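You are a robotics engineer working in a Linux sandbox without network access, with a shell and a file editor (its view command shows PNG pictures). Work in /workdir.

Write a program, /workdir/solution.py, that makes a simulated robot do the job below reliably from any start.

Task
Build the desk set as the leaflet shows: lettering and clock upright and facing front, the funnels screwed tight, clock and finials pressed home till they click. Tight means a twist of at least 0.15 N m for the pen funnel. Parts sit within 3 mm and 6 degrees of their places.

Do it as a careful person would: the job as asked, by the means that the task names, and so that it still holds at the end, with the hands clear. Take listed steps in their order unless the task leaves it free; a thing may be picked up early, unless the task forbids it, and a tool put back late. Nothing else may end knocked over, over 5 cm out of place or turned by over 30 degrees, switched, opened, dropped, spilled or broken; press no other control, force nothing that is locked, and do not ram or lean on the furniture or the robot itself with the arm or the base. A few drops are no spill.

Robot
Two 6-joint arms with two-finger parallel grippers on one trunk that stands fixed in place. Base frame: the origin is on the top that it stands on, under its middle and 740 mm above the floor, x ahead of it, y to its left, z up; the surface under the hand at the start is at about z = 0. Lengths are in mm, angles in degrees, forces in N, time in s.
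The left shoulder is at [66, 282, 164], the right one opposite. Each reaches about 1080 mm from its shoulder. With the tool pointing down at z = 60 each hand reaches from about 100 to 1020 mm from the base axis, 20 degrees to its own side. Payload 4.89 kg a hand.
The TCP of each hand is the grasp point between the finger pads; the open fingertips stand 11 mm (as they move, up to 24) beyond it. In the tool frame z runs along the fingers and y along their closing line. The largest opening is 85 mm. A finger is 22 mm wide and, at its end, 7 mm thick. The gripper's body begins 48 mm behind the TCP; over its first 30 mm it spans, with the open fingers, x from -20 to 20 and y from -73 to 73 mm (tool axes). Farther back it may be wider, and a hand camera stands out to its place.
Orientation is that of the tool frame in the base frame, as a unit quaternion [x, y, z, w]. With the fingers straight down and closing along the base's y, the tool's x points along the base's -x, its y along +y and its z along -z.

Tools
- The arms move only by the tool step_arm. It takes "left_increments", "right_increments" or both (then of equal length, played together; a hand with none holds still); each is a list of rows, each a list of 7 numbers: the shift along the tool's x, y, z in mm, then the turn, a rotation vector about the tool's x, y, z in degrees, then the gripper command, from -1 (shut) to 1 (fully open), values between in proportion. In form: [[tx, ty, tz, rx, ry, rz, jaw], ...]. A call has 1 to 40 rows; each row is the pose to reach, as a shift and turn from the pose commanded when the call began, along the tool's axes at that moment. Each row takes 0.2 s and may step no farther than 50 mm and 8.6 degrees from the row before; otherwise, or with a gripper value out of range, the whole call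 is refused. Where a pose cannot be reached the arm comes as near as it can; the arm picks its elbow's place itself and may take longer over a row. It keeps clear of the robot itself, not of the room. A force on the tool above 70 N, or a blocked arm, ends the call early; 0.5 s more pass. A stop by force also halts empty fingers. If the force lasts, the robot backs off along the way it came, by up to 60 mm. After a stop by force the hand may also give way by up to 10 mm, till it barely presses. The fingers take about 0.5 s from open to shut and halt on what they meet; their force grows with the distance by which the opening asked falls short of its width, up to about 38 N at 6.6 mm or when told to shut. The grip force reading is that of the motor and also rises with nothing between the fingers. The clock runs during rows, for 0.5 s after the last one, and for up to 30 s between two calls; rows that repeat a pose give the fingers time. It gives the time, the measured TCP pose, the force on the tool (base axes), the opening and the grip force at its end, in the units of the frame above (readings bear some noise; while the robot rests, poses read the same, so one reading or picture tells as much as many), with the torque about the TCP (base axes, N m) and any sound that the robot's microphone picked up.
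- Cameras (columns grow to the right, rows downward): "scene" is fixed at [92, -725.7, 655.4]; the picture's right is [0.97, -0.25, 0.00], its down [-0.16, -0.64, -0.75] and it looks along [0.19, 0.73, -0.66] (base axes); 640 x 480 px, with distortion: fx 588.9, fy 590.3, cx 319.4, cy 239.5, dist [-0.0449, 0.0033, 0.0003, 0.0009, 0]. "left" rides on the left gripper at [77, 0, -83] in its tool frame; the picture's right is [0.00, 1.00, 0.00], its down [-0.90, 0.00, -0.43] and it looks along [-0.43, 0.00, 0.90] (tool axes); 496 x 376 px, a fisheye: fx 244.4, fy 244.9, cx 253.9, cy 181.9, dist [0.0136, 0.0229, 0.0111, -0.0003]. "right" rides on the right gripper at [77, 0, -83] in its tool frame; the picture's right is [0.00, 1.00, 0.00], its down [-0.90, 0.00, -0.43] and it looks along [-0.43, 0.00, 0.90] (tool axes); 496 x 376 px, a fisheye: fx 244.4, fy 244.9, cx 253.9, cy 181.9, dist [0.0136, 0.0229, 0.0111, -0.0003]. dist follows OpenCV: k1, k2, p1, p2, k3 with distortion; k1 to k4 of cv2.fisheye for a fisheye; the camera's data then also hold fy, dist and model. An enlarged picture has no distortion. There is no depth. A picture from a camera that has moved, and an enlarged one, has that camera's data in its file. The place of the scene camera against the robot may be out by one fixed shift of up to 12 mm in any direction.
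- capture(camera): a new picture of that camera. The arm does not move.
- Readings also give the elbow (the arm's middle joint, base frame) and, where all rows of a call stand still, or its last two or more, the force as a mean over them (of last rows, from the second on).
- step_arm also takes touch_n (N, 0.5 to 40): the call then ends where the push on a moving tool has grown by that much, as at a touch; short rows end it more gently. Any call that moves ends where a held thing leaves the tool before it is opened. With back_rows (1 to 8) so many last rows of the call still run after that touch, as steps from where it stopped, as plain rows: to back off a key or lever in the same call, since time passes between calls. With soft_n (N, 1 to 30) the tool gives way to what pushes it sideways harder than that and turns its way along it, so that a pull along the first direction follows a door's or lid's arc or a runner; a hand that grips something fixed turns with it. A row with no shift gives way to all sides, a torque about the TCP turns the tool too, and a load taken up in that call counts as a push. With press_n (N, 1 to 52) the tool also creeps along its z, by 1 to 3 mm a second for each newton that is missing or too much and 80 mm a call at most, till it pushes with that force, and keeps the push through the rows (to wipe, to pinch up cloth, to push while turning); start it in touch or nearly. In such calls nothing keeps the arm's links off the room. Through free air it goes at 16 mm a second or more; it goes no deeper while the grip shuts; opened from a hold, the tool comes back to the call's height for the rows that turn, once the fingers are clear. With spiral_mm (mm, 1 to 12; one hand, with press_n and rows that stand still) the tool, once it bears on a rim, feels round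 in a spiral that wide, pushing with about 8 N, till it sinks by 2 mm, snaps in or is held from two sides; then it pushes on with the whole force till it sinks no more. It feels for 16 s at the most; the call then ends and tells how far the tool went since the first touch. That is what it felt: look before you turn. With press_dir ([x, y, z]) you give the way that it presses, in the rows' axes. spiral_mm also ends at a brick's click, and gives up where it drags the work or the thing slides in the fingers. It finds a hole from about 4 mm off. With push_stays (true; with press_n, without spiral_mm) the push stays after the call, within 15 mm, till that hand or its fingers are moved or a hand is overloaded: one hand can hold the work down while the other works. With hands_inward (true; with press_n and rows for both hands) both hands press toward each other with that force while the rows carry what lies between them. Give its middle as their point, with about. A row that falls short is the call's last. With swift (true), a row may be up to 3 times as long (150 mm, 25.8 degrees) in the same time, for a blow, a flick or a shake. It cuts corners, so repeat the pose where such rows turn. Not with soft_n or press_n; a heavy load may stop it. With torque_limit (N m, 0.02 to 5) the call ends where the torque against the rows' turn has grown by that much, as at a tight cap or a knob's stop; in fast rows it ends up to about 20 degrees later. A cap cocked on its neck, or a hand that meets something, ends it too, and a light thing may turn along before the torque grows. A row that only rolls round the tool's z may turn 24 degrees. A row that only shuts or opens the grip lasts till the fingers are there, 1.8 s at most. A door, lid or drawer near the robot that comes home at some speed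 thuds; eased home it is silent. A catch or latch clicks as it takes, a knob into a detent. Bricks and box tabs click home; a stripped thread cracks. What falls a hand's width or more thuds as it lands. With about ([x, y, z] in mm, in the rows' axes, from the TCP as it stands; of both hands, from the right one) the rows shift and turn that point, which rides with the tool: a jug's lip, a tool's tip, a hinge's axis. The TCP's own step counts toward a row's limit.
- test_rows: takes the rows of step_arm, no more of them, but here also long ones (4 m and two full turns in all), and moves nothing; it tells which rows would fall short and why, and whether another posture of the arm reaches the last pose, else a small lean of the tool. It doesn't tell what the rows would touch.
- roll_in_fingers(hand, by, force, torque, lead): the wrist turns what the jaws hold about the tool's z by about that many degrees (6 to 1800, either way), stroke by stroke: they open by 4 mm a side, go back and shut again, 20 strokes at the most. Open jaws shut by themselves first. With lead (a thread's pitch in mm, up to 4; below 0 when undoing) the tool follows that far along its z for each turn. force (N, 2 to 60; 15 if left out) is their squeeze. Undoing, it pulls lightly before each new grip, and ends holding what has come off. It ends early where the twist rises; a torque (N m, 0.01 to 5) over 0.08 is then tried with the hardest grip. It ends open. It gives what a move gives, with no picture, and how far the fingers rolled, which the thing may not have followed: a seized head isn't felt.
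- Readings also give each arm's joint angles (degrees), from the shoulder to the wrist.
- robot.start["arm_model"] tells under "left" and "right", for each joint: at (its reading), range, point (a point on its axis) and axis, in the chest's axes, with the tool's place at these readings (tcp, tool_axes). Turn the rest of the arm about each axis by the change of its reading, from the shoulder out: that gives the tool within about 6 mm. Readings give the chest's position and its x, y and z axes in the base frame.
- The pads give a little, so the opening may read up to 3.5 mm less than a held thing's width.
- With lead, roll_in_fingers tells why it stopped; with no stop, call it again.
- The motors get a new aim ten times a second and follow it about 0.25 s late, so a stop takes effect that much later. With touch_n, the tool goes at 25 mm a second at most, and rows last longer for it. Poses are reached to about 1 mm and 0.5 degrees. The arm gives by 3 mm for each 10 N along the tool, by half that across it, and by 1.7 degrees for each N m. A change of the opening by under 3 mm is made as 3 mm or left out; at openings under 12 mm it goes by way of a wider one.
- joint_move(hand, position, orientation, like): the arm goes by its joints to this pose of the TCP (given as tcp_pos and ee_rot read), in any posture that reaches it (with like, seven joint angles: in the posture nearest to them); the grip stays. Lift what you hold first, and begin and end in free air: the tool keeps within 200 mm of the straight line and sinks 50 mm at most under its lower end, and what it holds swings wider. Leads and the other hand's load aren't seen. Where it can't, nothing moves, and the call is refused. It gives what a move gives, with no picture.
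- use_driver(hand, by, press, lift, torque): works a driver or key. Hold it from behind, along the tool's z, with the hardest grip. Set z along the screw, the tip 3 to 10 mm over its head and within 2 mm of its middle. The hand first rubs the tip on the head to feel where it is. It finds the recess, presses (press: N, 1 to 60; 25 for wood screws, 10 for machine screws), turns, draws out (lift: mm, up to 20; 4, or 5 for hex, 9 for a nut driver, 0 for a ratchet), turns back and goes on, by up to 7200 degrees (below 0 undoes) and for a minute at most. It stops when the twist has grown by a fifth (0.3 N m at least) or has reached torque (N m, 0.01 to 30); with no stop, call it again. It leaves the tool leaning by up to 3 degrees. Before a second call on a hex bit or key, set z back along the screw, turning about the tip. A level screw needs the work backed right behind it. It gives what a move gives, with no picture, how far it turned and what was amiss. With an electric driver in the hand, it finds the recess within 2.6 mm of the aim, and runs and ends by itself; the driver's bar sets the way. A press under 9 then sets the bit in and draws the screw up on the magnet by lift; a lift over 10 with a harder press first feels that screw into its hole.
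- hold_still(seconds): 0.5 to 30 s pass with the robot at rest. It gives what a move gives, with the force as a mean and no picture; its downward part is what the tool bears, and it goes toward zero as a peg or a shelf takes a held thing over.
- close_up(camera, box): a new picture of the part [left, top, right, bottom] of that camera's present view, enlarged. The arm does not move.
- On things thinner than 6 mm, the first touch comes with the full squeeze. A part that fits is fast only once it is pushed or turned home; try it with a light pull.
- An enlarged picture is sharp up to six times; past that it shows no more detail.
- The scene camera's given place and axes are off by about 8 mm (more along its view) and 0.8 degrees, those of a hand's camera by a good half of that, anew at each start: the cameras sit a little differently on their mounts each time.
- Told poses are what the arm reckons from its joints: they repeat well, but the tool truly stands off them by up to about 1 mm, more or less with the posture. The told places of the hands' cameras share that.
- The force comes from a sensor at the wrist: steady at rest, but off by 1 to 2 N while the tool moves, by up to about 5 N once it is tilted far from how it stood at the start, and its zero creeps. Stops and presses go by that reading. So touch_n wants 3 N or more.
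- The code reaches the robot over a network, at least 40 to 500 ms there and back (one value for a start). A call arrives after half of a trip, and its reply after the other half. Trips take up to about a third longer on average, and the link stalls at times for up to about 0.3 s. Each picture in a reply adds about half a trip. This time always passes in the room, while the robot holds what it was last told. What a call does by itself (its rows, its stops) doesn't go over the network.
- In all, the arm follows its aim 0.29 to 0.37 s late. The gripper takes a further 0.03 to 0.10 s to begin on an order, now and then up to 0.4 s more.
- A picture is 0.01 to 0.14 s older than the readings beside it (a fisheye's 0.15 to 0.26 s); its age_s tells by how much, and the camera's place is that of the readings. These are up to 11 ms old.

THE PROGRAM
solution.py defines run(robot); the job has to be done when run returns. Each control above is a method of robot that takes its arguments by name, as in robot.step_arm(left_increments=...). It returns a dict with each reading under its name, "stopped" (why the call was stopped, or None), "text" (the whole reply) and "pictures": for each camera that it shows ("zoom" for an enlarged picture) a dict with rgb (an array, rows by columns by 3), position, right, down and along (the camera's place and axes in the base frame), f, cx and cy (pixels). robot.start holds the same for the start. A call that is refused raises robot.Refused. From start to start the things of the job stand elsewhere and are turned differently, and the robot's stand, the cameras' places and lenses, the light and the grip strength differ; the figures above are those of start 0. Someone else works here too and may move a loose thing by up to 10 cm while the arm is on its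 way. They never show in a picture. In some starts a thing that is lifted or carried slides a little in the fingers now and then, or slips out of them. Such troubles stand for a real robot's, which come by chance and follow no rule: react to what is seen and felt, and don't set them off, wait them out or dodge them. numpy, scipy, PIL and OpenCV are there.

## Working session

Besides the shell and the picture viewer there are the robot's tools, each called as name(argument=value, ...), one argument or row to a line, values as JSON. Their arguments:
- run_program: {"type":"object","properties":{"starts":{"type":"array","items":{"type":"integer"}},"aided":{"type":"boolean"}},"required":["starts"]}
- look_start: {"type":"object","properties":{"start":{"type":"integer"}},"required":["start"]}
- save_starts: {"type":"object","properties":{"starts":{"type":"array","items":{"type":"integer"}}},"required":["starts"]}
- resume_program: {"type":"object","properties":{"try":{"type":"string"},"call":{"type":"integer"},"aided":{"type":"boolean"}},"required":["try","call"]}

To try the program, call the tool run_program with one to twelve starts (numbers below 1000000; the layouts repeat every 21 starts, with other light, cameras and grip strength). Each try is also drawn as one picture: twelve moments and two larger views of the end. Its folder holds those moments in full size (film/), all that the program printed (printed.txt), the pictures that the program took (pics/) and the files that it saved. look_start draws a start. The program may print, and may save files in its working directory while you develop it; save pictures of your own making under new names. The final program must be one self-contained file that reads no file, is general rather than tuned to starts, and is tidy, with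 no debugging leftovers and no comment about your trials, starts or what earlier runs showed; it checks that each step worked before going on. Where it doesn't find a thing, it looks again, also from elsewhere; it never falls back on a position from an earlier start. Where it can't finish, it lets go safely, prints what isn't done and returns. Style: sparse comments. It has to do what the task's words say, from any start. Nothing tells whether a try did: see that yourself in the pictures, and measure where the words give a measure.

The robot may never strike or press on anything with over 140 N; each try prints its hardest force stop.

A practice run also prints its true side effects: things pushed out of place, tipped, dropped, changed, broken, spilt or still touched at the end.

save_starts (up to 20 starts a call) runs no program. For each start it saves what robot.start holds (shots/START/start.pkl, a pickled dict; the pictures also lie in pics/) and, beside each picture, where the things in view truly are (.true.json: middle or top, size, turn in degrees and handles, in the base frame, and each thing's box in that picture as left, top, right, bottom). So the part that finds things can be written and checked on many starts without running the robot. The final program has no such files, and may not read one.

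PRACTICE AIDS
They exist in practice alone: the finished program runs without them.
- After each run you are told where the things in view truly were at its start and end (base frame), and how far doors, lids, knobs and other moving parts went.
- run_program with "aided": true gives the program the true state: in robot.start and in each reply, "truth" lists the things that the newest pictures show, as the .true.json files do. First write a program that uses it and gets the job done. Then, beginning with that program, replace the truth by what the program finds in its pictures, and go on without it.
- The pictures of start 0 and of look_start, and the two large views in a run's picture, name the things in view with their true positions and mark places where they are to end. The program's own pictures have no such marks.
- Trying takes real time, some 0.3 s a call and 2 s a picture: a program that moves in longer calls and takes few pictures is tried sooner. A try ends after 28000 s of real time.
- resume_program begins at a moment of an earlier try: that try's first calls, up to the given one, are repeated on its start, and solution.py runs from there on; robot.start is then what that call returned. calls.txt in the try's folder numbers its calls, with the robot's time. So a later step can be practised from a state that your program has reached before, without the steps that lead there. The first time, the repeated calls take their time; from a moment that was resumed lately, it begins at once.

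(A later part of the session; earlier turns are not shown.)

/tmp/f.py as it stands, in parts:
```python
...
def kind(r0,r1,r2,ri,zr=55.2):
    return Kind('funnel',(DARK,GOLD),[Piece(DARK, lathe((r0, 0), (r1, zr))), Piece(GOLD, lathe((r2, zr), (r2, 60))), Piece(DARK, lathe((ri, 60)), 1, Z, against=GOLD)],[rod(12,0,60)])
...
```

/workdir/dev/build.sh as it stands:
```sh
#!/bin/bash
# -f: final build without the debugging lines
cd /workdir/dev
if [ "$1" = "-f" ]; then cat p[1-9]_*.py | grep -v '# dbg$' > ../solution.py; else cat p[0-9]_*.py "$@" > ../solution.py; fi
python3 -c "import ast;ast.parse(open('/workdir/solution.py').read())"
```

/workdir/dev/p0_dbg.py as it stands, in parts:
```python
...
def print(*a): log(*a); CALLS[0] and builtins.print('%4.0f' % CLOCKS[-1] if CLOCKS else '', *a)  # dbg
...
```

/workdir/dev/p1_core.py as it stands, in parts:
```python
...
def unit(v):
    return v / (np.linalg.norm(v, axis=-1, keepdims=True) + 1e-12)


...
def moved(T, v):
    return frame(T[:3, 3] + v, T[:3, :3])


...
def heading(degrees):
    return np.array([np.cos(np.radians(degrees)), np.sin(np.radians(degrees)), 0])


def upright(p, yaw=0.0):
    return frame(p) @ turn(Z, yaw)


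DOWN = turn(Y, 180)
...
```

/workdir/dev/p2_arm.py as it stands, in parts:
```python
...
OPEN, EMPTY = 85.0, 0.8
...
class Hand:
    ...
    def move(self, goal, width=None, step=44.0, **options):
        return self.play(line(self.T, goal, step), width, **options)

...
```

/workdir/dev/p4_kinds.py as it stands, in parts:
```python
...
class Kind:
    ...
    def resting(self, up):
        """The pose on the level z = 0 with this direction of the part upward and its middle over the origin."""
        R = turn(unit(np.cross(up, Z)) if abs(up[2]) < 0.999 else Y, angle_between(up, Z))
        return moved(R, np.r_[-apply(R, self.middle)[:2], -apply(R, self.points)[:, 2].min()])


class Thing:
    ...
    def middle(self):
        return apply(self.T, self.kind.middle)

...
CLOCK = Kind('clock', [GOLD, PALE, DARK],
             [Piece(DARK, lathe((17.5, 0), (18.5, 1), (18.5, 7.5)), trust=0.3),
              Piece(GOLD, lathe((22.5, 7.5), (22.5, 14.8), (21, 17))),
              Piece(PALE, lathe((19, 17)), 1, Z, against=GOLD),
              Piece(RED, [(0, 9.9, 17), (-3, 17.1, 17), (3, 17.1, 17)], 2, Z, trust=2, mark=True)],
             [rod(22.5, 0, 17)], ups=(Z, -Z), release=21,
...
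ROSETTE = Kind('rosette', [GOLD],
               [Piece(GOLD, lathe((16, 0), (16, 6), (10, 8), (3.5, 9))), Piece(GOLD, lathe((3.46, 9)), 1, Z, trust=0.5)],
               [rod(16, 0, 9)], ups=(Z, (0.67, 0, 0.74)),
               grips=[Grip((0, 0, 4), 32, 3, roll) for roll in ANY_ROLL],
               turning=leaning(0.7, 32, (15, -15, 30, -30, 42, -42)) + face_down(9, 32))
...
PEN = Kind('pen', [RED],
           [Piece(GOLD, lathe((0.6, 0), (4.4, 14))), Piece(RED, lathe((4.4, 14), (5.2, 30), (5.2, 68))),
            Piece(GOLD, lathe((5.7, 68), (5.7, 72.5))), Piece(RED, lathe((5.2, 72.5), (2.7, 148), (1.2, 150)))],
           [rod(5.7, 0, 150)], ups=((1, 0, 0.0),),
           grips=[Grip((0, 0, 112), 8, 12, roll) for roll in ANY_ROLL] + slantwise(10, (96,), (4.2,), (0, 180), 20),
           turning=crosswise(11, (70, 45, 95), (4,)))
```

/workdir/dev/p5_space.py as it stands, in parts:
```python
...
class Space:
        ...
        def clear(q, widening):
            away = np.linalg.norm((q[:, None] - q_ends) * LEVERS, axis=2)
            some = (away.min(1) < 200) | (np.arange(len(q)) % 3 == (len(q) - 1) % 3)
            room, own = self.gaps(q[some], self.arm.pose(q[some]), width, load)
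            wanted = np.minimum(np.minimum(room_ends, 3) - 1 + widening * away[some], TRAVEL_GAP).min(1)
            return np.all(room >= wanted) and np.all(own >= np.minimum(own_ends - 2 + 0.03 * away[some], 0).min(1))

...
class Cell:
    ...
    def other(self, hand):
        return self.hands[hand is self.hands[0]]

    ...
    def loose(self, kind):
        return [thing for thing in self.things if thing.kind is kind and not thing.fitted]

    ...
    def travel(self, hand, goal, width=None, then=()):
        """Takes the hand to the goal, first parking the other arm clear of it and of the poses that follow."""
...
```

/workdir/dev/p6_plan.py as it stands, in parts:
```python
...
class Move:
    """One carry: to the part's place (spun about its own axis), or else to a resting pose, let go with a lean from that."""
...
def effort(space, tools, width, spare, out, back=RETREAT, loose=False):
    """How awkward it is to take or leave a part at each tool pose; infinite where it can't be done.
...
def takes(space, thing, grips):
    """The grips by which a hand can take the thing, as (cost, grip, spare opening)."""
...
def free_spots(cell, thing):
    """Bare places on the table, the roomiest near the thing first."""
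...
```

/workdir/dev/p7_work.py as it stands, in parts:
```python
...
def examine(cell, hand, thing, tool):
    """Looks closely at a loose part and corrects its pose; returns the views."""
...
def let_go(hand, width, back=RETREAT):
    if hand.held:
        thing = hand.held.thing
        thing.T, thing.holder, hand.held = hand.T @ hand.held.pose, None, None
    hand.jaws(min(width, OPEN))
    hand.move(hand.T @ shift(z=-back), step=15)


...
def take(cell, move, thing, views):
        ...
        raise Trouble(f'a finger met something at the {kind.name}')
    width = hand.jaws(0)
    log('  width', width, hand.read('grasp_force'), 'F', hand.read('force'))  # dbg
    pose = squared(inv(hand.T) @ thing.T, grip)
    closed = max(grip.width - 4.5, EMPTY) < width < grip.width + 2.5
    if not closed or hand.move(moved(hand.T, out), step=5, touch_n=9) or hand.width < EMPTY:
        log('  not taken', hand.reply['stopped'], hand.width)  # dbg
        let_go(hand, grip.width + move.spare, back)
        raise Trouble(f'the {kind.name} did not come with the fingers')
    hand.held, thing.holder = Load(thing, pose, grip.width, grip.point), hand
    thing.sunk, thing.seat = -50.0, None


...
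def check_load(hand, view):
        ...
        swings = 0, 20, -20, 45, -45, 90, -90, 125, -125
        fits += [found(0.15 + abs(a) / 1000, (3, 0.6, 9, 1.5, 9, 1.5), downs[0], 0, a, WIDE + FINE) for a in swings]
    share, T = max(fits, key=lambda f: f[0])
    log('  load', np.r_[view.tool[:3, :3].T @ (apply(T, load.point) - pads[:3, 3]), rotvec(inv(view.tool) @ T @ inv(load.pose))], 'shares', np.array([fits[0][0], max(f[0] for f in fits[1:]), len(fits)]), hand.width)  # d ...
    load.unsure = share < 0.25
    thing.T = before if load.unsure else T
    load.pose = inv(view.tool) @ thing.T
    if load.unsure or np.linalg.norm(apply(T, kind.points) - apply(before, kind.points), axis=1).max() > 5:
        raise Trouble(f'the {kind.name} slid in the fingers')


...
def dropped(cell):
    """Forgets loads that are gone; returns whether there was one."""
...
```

```bash
cd /workdir; for r in runs/02[7-9]_* runs/03[1-4]_* runs/03[89]_* runs/04[23]_*; do f=$r/log.txt; [ -f $f ] || f=$r/printed.txt; n=$(grep -c "left the tool" $f); s=$(grep -E "Trying again: the .* (slipped|slid|did not come)" $f | sed 's/.*Trying again: the //; s/ with the fingers//; s/ in the fingers//' | tr '\n' ' '); [ -n "$s" ] && echo "${r#runs/} [$n] $s" | cut -c1-200; done; ls -d runs/02[7-9]_* runs/03[1-4]_* runs/03[89]_* runs/04[23]_* | wc -l
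```

```text
027_start1 [0] clock case slipped. 
028_start2 [0] clock case slipped. 
028_start8 [2] rosette did not come. rosette did not come. 
029_start11 [0] funnel slid. funnel did not come. funnel did not come. 
029_start4 [0] sign slid. finial slid. 
029_start6 [0] clock case slipped. 
029_start7 [0] rosette did not come. rosette did not come. rosette did not come. rosette did not come. rosette did not come. rosette did not come. rosette did not come. rosette did not come. 
031_start12 [0] sign slid. 
031_start4 [1] clock case slid. funnel did not come. 
031_start7 [0] finial slipped. 
034_start13 [0] clock slid. clock slid. 
034_start16 [0] clock case slid. 
038_start16 [0] clock case slid. clock slid. 
039_start12 [0] funnel slid. 
039_start15 [0] finial slid. finial slid. finial slid. 
039_start37 [0] funnel slid. funnel did not come tight on its seat. funnel did not come tight on its seat. 
039_start6 [0] clock slid. pillar slid. 
039_start7 [1] clock case slid. finial did not come. 
039_start9 [0] pillar slid. finial slid. finial slid. finial slid. 
042_start7 [0] funnel slid. 
042_start9 [1] finial did not come. 
043_start28 [0] clock case slid. 
043_start30 [2] clock did not come. clock did not come. sign slid. sign slid. sign slid. 
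043_start33 [1] clock case slid. pillar did not come. pillar did not come. pillar slipped. 
043_start36 [0] clock slid. 
043_start58 [0] clock slid. 
46
```

```bash
cd /workdir && cat > dev/x_mess.py <<'E'

MESS, _make_room = [], make_room
def topple(cell, kind, angle, height, which=0, where=None):
    """Takes a part and lets it fall, turned by angle from upright (or from its first rest), from this height."""
    thing = cell.loose(kind)[which]
    hand = cell.hands[int(thing.middle[1] < 0)]
    views = examine(cell, hand, thing, DOWN)
    best = None
    spots = [where] if where is not None else free_spots(cell, thing)[:4]
    for h in (hand, cell.other(hand)):
        space = cell.space(h, [thing])
        for cost, grip, spare in sorted(takes(space, thing, kind.grips + kind.turning), key=lambda t: t[0])[:60]:
            side = unit(grip.tool[:3, 2] * [-1, -1, 0]) if np.hypot(*grip.tool[:2, 2]) > .1 else grip.tool[:3, 0]
            c, s, _ = heading(angle)
            rest = moved(kind.resting(c * Z + s * side), height * Z)
            for spot in spots:
                poses = np.array([upright(spot, yaw) @ rest @ grip.tool for yaw in range(0, 360, 20)])
                costs = effort(space, poses, grip.width, 16, 30 * Z) + cost + 40 * (1 + poses[:, 2, 2])
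                if costs.min() < np.inf and (best is None or costs.min() < best[0]):
                    best = costs.min(), h, grip, spare, poses[costs.argmin()]
        if best: break
    if not best: return print('cannot topple', kind.name)
    _, h, grip, spare, pose = best
    if h is not hand: views = examine(cell, h, thing, thing.T @ grip.tool)
    take(cell, Move(h, grip, spare), thing, views)
    cell.travel(h, pose)
    let_go(h, min(grip.width + 30, OPEN), 10)
    h.move(moved(h.T, 60 * Z))
    thing.T = upright(thing.middle * [1, 1, 0]) @ kind.rests[0]
    cell.tried.clear()
    print('toppled', kind.name, thing.middle.round())
def make_room(cell):
    if MESS:
        while MESS:
            try: topple(cell, *MESS.pop(0))
            except Trouble as t: print('mess:', t); dropped(cell)
        return True
    return _make_room(cell)
E
cat > dev/x_m1.py <<'E'
MESS += [(CLOCK, 125, 12), (ROSETTE, 120, 25), (PEN, 35, 15), (PEN, 20, 60, 1)]
TROUBLES = 12
E
dev/build.sh x_mess.py x_m1.py
```

```text
(no output)
```

run_program(
  starts=[45,15],
  aided=true,
)

```text
start 45: the program ran to its end; ended at 1960 s after 710 calls; force stops 0; side effects: none; picture: runs/045_start45/film.png
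truly, at the start (base frame, mm): marble base middle [135.0, -31.0, 20.0], turned 86.0 degrees; brass rosette middle [448.0, -120.0, 5.0], turned 38.0 degrees; desk pen middle [350.0, 237.0, 81.0], turned -98.0 degrees; slotted pillar middle [202.0, 260.0, 51.0], turned -98.0 degrees; brass rosette middle [265.0, -367.0, 5.0], turned 14.0 degrees; desk pen middle [344.0, 183.0, 81.0], turned -98.0 degrees; slotted pillar middle [194.0, 204.0, 51.0], turned 172.0 degrees; engraved sign middle [272.0, 222.0, 41.0], turned -98.0 degrees; clock case middle [271.0, 68.0, 11.0], turned 5.0 degrees; pen funnel middle [384.0, -207.0, 42.0], turned -90.0 degrees; ball finial middle [259.0, -210.0, 19.0], turned 22.0 degrees; pen funnel middle [384.0, -263.0, 42.0], turned -90.0 degrees; ball finial middle [244.0, -263.0, 25.0], turned -90.0 degrees; clock insert middle [386.0, 68.0, 9.0], turned 61.0 degrees; desk set leaflet middle [614.0, 36.0, 133.0], turned -93.0 degrees; pen barrel middle [399.0, -469.0, 49.0], turned -90.0 degrees
truly, at the end (base frame, mm): marble base middle [134.0, -31.0, 20.0], turned 86.0 degrees; brass rosette middle [111.0, -118.0, 27.0], turned 18.0 degrees; desk pen middle [110.0, -118.0, 122.0], turned 101.0 degrees; slotted pillar middle [171.0, 13.0, 39.0], turned -94.0 degrees; brass rosette middle [122.0, 57.0, 27.0], turned 14.0 degrees; desk pen middle [123.0, 58.0, 122.0], turned -169.0 degrees; slotted pillar middle [165.0, -79.0, 39.0], turned 87.0 degrees; engraved sign middle [168.0, -33.0, 43.0], turned 86.0 degrees; clock case middle [108.0, -29.0, 56.0], turned 87.0 degrees; pen funnel middle [111.0, -118.0, 61.0], turned -125.0 degrees; ball finial middle [171.0, 13.0, 75.0], turned 151.0 degrees; pen funnel middle [122.0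, 58.0, 61.0], turned -56.0 degrees; ball finial middle [165.0, -79.0, 75.0], turned -88.0 degrees; clock insert middle [120.0, -30.0, 72.0], turned 87.0 degrees; pen barrel middle [279.0, -469.0, 49.0], turned -90.0 degrees; pen barrel middle [239.0, -469.0, 49.0], turned -90.0 degrees
 189 cannot topple clock
 206 cannot topple rosette
 260 toppled pen [338. 360.   6.]
 308 toppled pen [442. 152.   6.]
1592 Trying again: a finger met something at the pen.
1618 Trying again: a finger met something at the pen.
1643 Trying again: a finger met something at the pen.
1669 Trying again: a finger met something at the pen.
1960 The desk set is built.

start 15: the program ran to its end; ended at 2534 s after 1462 calls; force stops 0; side effects: none; picture: runs/045_start15/film.png
truly, at the start (base frame, mm): marble base middle [160.0, 33.0, 20.0], turned 112.0 degrees; brass rosette middle [356.0, -277.0, 5.0], turned 33.0 degrees; desk pen middle [344.0, 262.0, 81.0], turned -97.0 degrees; slotted pillar middle [188.0, 266.0, 51.0], turned -90.0 degrees; brass rosette middle [51.0, -158.0, 5.0], turned 80.0 degrees; desk pen middle [340.0, 209.0, 81.0], turned -90.0 degrees; slotted pillar middle [188.0, 210.0, 51.0], turned 180.0 degrees; engraved sign middle [263.0, 237.0, 41.0], turned -90.0 degrees; clock case middle [348.0, 9.0, 11.0], turned -91.0 degrees; pen funnel middle [340.0, -152.0, 42.0], turned -90.0 degrees; ball finial middle [200.0, -151.0, 25.0], turned -90.0 degrees; pen funnel middle [359.0, -191.0, 23.0], turned 148.0 degrees; ball finial middle [200.0, -207.0, 25.0], turned -90.0 degrees; clock insert middle [256.0, 357.0, 9.0], turned 22.0 degrees; pen barrel middle [349.0, -419.0, 49.0], turned -90.0 degrees; pen refill middle [349.0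, -472.0, 55.0], turned -90.0 degrees
truly, at the end (base frame, mm): marble base middle [159.0, 32.0, 20.0], turned 112.0 degrees; brass rosette middle [176.0, -56.0, 27.0], turned 25.0 degrees; desk pen middle [385.0, 399.0, 6.0], turned -61.0 degrees; slotted pillar middle [173.0, 87.0, 39.0], turned -68.0 degrees; brass rosette middle [109.0, 105.0, 27.0], turned 89.0 degrees; desk pen middle [379.0, 179.0, 6.0], turned 119.0 degrees; slotted pillar middle [208.0, 2.0, 39.0], turned 114.0 degrees; engraved sign middle [191.0, 44.0, 43.0], turned 112.0 degrees; clock case middle [135.0, 22.0, 56.0], turned 112.0 degrees; pen funnel middle [176.0, -56.0, 61.0], turned -94.0 degrees; ball finial middle [208.0, 2.0, 75.0], turned -79.0 degrees; pen funnel middle [109.0, 106.0, 61.0], turned 133.0 degrees; ball finial middle [173.0, 87.0, 75.0], turned -72.0 degrees; clock insert middle [145.0, 27.0, 72.0], turned 112.0 degrees; pen barrel middle [269.0, -419.0, 49.0], turned -90.0 degrees; pen barrel middle [309.0, -419.0, 49.0], turned -90.0 degrees
 134 cannot topple clock
 144 cannot topple rosette
 186 toppled pen [364. 386.   6.]
 225 toppled pen [390. 127.   6.]
1201 Trying again: the pen is not where it was.
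1307 Trying again: the pen is not where it was.
1412 Trying again: there is no way to take the pen.
1523 Trying again: there is no way to take the pen.
1633 Trying again: the pen is not where it was.
1735 Trying again: the pen is not where it was.
1854 Trying again: no pen is to be seen.
1966 Trying again: no pen is to be seen.
2077 Trying again: no pen is to be seen.
2189 Trying again: no pen is to be seen.
2302 Trying again: no pen is to be seen.
2418 Trying again: no pen is to be seen.
2529 Trying again: no pen is to be seen.
2534 Not done: pen, pen.
```

```bash
cd /workdir && ls runs | tail -20 && wc -l dev/p[0-9]_*.py
```

```text
039_start6
039_start7
039_start9
040_start7
041_start7
042_start15
042_start18
042_start7
042_start9
043_start19
043_start27
043_start28
043_start30
043_start33
043_start36
043_start45
043_start58
044_start19
045_start15
045_start45
    55 dev/p0_dbg.py
    96 dev/p1_core.py
   229 dev/p2_arm.py
   102 dev/p3_view.py
   240 dev/p4_kinds.py
   241 dev/p4_sight.py
   233 dev/p4_tfind.py
   188 dev/p5_space.py
   287 dev/p6_plan.py
   856 dev/p7_work.py
     5 dev/p8_dbg.py
  2532 total
```

```bash
cd /workdir && cat runs/045_start15/printed.txt | tail -60; echo ------; tail -120 runs/045_start15/log.txt
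```

```text
 134 cannot topple clock
 144 cannot topple rosette
 186 toppled pen [364. 386.   6.]
 225 toppled pen [390. 127.   6.]
1201 Trying again: the pen is not where it was.
1307 Trying again: the pen is not where it was.
1412 Trying again: there is no way to take the pen.
1523 Trying again: there is no way to take the pen.
1633 Trying again: the pen is not where it was.
1735 Trying again: the pen is not where it was.
1854 Trying again: no pen is to be seen.
1966 Trying again: no pen is to be seen.
2077 Trying again: no pen is to be seen.
2189 Trying again: no pen is to be seen.
2302 Trying again: no pen is to be seen.
2418 Trying again: no pen is to be seen.
2529 Trying again: no pen is to be seen.
2534 Not done: pen, pen.
------
2108   verify cased clock [ 0.19 -0.19 -0.77  0.33  0.51 -0.78] share 0.79 cover 0.44
2108   verify pillar [-0.32 -0.35 -0.01  0.09 -0.08  0.07] share 0.08 cover None
2110   base [ 0.47 -0.3  -0.08 -0.01 -0.01 -0.3 ] share 0.67
2110   verify pillar [-0.35 -0.5   1.18 -3.94  0.55 -3.63] share 0.96 cover 0.39
2113   base [ 0.79 -0.06 -0.34 -0.    0.01 -0.27] share 0.88
2113   verify pillar [-0.33  0.36 -0.38  0.24 -0.2  -0.05] share 0.87 cover 0.45
2113   verify pillar [-0.16  0.14  0.04  0.56  0.64  0.04] share 0.17 cover None
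2116   base [-1.04  0.07 -0.04 -0.01  0.   -0.11] share 0.74
2116   verify pillar [-0.81  0.2   0.25 -0.22  1.55  1.77] share 0.76 cover 0.39
2117   base [-0.01  0.79 -0.03 -0.02  0.    0.2 ] share 0.87
2117   verify sign [ 0.46  0.5  -0.94 -0.18 -0.79 -0.25] share 0.77 cover 0.48
2117   verify finial [-0.07 -0.73 -1.34  0.6  -0.05 -0.  ] share 0.75 cover 0.87
2117   verify finial [-0.6   0.74 -0.65 -0.49 -0.5  -0.17] share 0.83 cover 0.8
2117   verify rosette [-0.58 -0.62 -0.57  0.32 -0.24  0.38] share 0.50 cover 0.58
2117   verify rosette [ 0.01 -0.21 -1.05 -0.13 -0.31  0.21] share 0.33 cover 0.68
2120   base [-0.25 -1.31  0.47 -0.01 -0.   -0.06] share 0.83
2120   verify rosette [-0.48  0.12  0.46 -0.05 -0.09  0.42] share 1.00 cover 0.88
2120   verify funnel [-0.06  0.06 -0.6  -0.65 -0.64  0.38] share 0.82 cover 0.5
2120   verify funnel [ 0.31  0.01 -0.09 -0.7   0.47 -0.4 ] share 0.81 cover 0.29
2120 found [('base', 158, 32, 19), ('rack', 261, 238, 18), ('board', 269, -178, 6), ("neighbour's work", 268, -428, 18), ('leaflet', 476, -2, 42), ('pen', 380, 180, 4)] missing ['pen']
2156 found [('base', 159, 32, 20), ('rack', 262, 237, 18), ('board', 269, -178, 6), ("neighbour's work", 268, -444, 18), ('leaflet', 476, -1, 42)] missing ['pen', 'pen']
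2156 ckpt 1205 pen
2175   base [-0.16 -0.11 -0.06 -0.   -0.   -0.07] share 0.73
2175   verify pen [ 0.09  0.01  0.1  -0.08  0.06  0.04] share 0.06 cover -0.01
2180   base [ 1.51 -0.18 -0.15  0.    0.01  0.03] share 0.87
2180   verify pen [-0.06  0.08 -0.26 -0.72 -0.52  0.02] share 0.05 cover 0.0
2189   base [-0.88  0.59 -0.19 -0.   -0.    0.04] share 0.97
2189   verify pen [ 0.03  0.1   0.08 -1.11  0.37  0.02] share 0.05 cover 0.0
2189 Trying again: no pen is to be seen.
2219   base [-0.08  0.93 -0.27 -0.   -0.    0.23] share 0.83
2219   verify cased clock [ 0.15 -0.2  -0.77  0.36  0.55 -0.79] share 0.78 cover 0.39
2219   verify pillar [-0.33 -0.38 -0.01  0.11 -0.1   0.09] share 0.08 cover None
2221   base [ 0.26 -0.67 -0.17 -0.   -0.01 -0.13] share 0.65
2221   verify pillar [ 0.06 -0.11  0.01 -0.16 -0.21  0.19] share 0.56 cover 0.39
2221   verify pillar [ 0.16 -0.15 -0.02  0.35  0.36 -0.01] share 0.08 cover None
2223   base [-0.45  0.2   0.   -0.01  0.   -0.06] share 0.83
2223   verify pillar [-0.85  0.13  0.29  0.37  1.74  1.79] share 0.77 cover 0.35
2225   base [ 0.2   0.41 -0.23 -0.01 -0.    0.11] share 0.93
2225   verify sign [ 0.34  1.83 -2.46  1.9   0.08 -0.03] share 0.97 cover 0.44
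2229   base [ 0.44 -0.62  0.02 -0.    0.01 -0.09] share 0.88
2229   verify sign [ 0.61 -0.74  0.85 -0.22 -3.45 -2.28] share 0.67 cover 0.1
2229   verify finial [-0.17 -0.06  0.64  0.24 -0.24 -0.04] share 0.92 cover 0.86
2229   verify finial [-0.24  0.51 -0.71 -0.39 -0.18 -0.03] share 0.83 cover 0.88
2229   verify rosette [-0.02  0.02  0.12  0.01 -0.02  0.06] share 0.42 cover 0.91
2229   verify rosette [-0.3   0.14 -0.68 -0.3  -0.44 -0.1 ] share 0.33 cover 0.81
2232   base [-0.59 -0.24  0.52 -0.01 -0.    0.01] share 0.98
2232   verify rosette [-0.51 -0.    0.32  0.71  0.09  0.37] share 0.92 cover 0.88
2232   verify funnel [ 0.37  0.53 -0.48 -0.68 -0.58  0.29] share 0.82 cover 0.48
2232   verify funnel [ 0.57 -0.38 -0.67 -0.7   0.55 -0.43] share 0.81 cover 0.33
2232 found [('base', 158, 32, 19), ('rack', 260, 238, 18), ('board', 269, -177, 6), ("neighbour's work", 268, -428, 18), ('leaflet', 476, -2, 42), ('pen', 379, 180, 4)] missing ['pen']
2268 found [('base', 158, 32, 19), ('rack', 262, 237, 18), ('board', 269, -178, 6), ("neighbour's work", 268, -444, 18), ('leaflet', 476, -2, 42)] missing ['pen', 'pen']
2268 ckpt 1287 pen
2289   base [-0.17 -0.3   0.04 -0.   -0.   -0.11] share 0.70
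2289   verify pen [ 0.05 -0.03 -0.11  0.18  0.04  0.04] share 0.04 cover 0.01
2294   base [ 1.65 -0.18 -0.14  0.    0.01  0.06] share 0.90
2294   verify pen [-0.12  0.12 -0.45 -0.64 -0.77  0.01] share 0.05 cover 0.0
2302   base [-1.2   0.58 -0.12 -0.   -0.   -0.02] share 0.89
2302   verify pen [ 0.02  0.14  0.14 -1.2   0.25  0.02] share 0.05 cover 0.0
2302 Trying again: no pen is to be seen.
2333   base [-0.26  0.73 -0.22 -0.   -0.    0.58] share 0.85
2333   verify cased clock [ 0.06 -0.14 -0.83  0.34  0.58 -0.86] share 0.76 cover 0.31
2333   verify pillar [-0.29 -0.32 -0.    0.05 -0.04  0.07] share 0.08 cover None
2336   base [ 0.23 -0.36 -0.09 -0.   -0.01 -0.52] share 0.72
2336   verify pillar [-0.04 -0.07 -0.2  -0.4   0.04  0.3 ] share 0.65 cover 0.43
2336   verify pillar [ 0.08 -0.08 -0.01  0.18  0.18 -0.  ] share 0.08 cover None
2338   base [-0.06 -0.09 -0.27 -0.01  0.01 -0.12] share 0.66
2338   verify pillar [-0.89  0.23 -0.36 -0.27  1.57  1.63] share 0.78 cover 0.37
2340   base [-0.11  0.39 -0.12 -0.01  0.    0.1 ] share 0.89
2340   verify sign [-0.31  2.25 -3.25 -0.98 -0.71 -0.05] share 1.00 cover 0.47
2342   base [ 0.3  -0.41  0.1  -0.01  0.01  0.08] share 0.93
2342   verify sign [ 0.59 -0.64  1.17 -0.27 -3.48 -1.87] share 0.65 cover 0.11
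2342   verify finial [-0.31 -0.5   0.02  0.45 -0.3  -0.13] share 0.83 cover 0.85
2342   verify finial [ 0.12 -0.17 -0.27  0.31 -6.25 -0.17] share 1.00 cover 0.88
2345   base [-0.45  0.36  0.04 -0.01  0.   -0.15] share 0.84
2345   verify finial [-0.44 -0.06  0.85  0.76  0.17  0.27] share 1.00 cover 0.82
2345   verify rosette [-0.28 -0.4  -0.69  0.21 -0.21  0.21] share 0.42 cover 0.67
2345   verify rosette [-0.24  0.07 -0.73 -0.12 -0.2   0.07] share 0.25 cover 0.88
2347   base [ 0.1  -0.64  0.18 -0.01  0.    0.03] share 0.78
2347   verify rosette [-0.55  0.12  0.35 -0.01 -0.21  0.42] share 1.00 cover 0.86
2347   verify funnel [-0.17 -0.05 -0.57 -0.59 -0.67  0.41] share 0.79 cover 0.5
2347   verify funnel [ 0.22  0.07  0.02 -0.69  0.45 -0.5 ] share 0.79 cover 0.33
2347 found [('base', 158, 32, 19), ('rack', 262, 238, 18), ('board', 269, -178, 6), ("neighbour's work", 272, -428, 18), ('leaflet', 476, -2, 42), ('pen', 378, 179, 5)] missing ['pen']
2384 found [('base', 158, 32, 20), ('rack', 262, 238, 18), ('board', 269, -178, 6), ("neighbour's work", 268, -444, 18), ('leaflet', 476, -2, 42)] missing ['pen', 'pen']
2384 ckpt 1371 pen
2404   base [-0.25 -0.15  0.04 -0.   -0.   -0.15] share 0.66
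2404   verify pen [-0.06  0.01  0.15 -0.13 -0.05  0.06] share 0.04 cover -0.02
2409   base [ 1.61 -0.36 -0.15  0.    0.01  0.1 ] share 0.88
2409   verify pen [-0.05  0.05 -0.24 -0.67 -0.51  0.02] share 0.05 cover 0.0
2418   base [-1.07  0.42 -0.24 -0.   -0.01  0.04] share 0.95
2418   verify pen [ 0.04  0.11  0.05 -1.16  0.47  0.01] share 0.05 cover 0.0
2418 Trying again: no pen is to be seen.
2449   base [-0.44  0.66 -0.17 -0.   -0.    0.61] share 0.86
2449   verify cased clock [ 0.18 -0.24 -0.65  0.33  0.53 -0.7 ] share 0.75 cover 0.44
2449   verify pillar [-0.31 -0.34 -0.    0.06 -0.06  0.06] share 0.08 cover None
2451   base [ 0.16 -0.21 -0.15 -0.01 -0.01 -0.51] share 0.90
2451   verify pillar [-0.28 -0.12  0.03 -0.48  0.46 -0.43] share 0.67 cover 0.41
2451   verify pillar [-0.02  0.02 -0.   -0.04 -0.04 -0.  ] share 0.08 cover None
2454   base [ 0.39  0.42  0.17  0.01 -0.01 -0.21] share 0.71
2454   verify pillar [-0.92  0.18 -0.28 -0.08  1.6   1.94] share 0.76 cover 0.4
2455   base [-0.42 -0.49 -0.44 -0.01  0.    0.39] share 0.80
2455   verify sign [ 0.35  0.37 -0.72 -0.14 -0.52 -0.32] share 0.77 cover 0.5
2455   verify finial [-0.31 -0.55 -0.12  0.55 -0.29 -0.03] share 0.83 cover 0.85
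2455   verify finial [-0.51  0.38 -0.07 -0.19 -0.44 -0.13] share 0.83 cover 0.83
2455   verify rosette [-0.14 -0.15 -0.3   0.11 -0.13  0.18] share 0.50 cover 0.83
2455   verify rosette [-0.02 -0.03 -0.5  -0.16 -0.26 -0.03] share 0.33 cover 0.81
2458   base [-0.02 -0.32  0.41 -0.01 -0.   -0.26] share 0.79
2458   verify rosette [-0.51  0.07  0.35 -0.08 -0.05  0.35] share 1.00 cover 0.87
2458   verify funnel [-0.26 -0.16 -0.7  -0.66 -0.61  0.46] share 0.82 cover 0.5
2458   verify funnel [ 0.29 -0.08 -0.38 -0.68  0.52 -0.43] share 0.81 cover 0.29
2458 found [('base', 158, 32, 19), ('rack', 262, 238, 18), ('board', 269, -177, 6), ("neighbour's work", 272, -424, 18), ('leaflet', 476, -2, 42), ('pen', 379, 179, 5)] missing ['pen']
2494 found [('base', 158, 32, 20), ('rack', 262, 237, 18), ('board', 269, -178, 6), ("neighbour's work", 268, -444, 18), ('leaflet', 476, -1, 42)] missing ['pen', 'pen']
2494 ckpt 1451 pen
2515   base [-0.52 -0.99  0.02 -0.   -0.   -0.13] share 0.67
2515   verify pen [-0.06  0.03  0.23 -0.24  0.    0.05] share 0.04 cover -0.01
2520   base [ 1.94  0.23 -0.12  0.    0.01  0.05] share 0.88
2520   verify pen [-0.07  0.12 -0.14 -0.9  -0.44  0.02] share 0.05 cover 0.0
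2529   base [-1.54  0.65 -0.15 -0.   -0.    0.08] share 0.95
2529   verify pen [ 0.04  0.11  0.09 -1.16  0.4   0.02] share 0.05 cover 0.0
2529 Trying again: no pen is to be seen.
2534 Not done: pen, pen.
```

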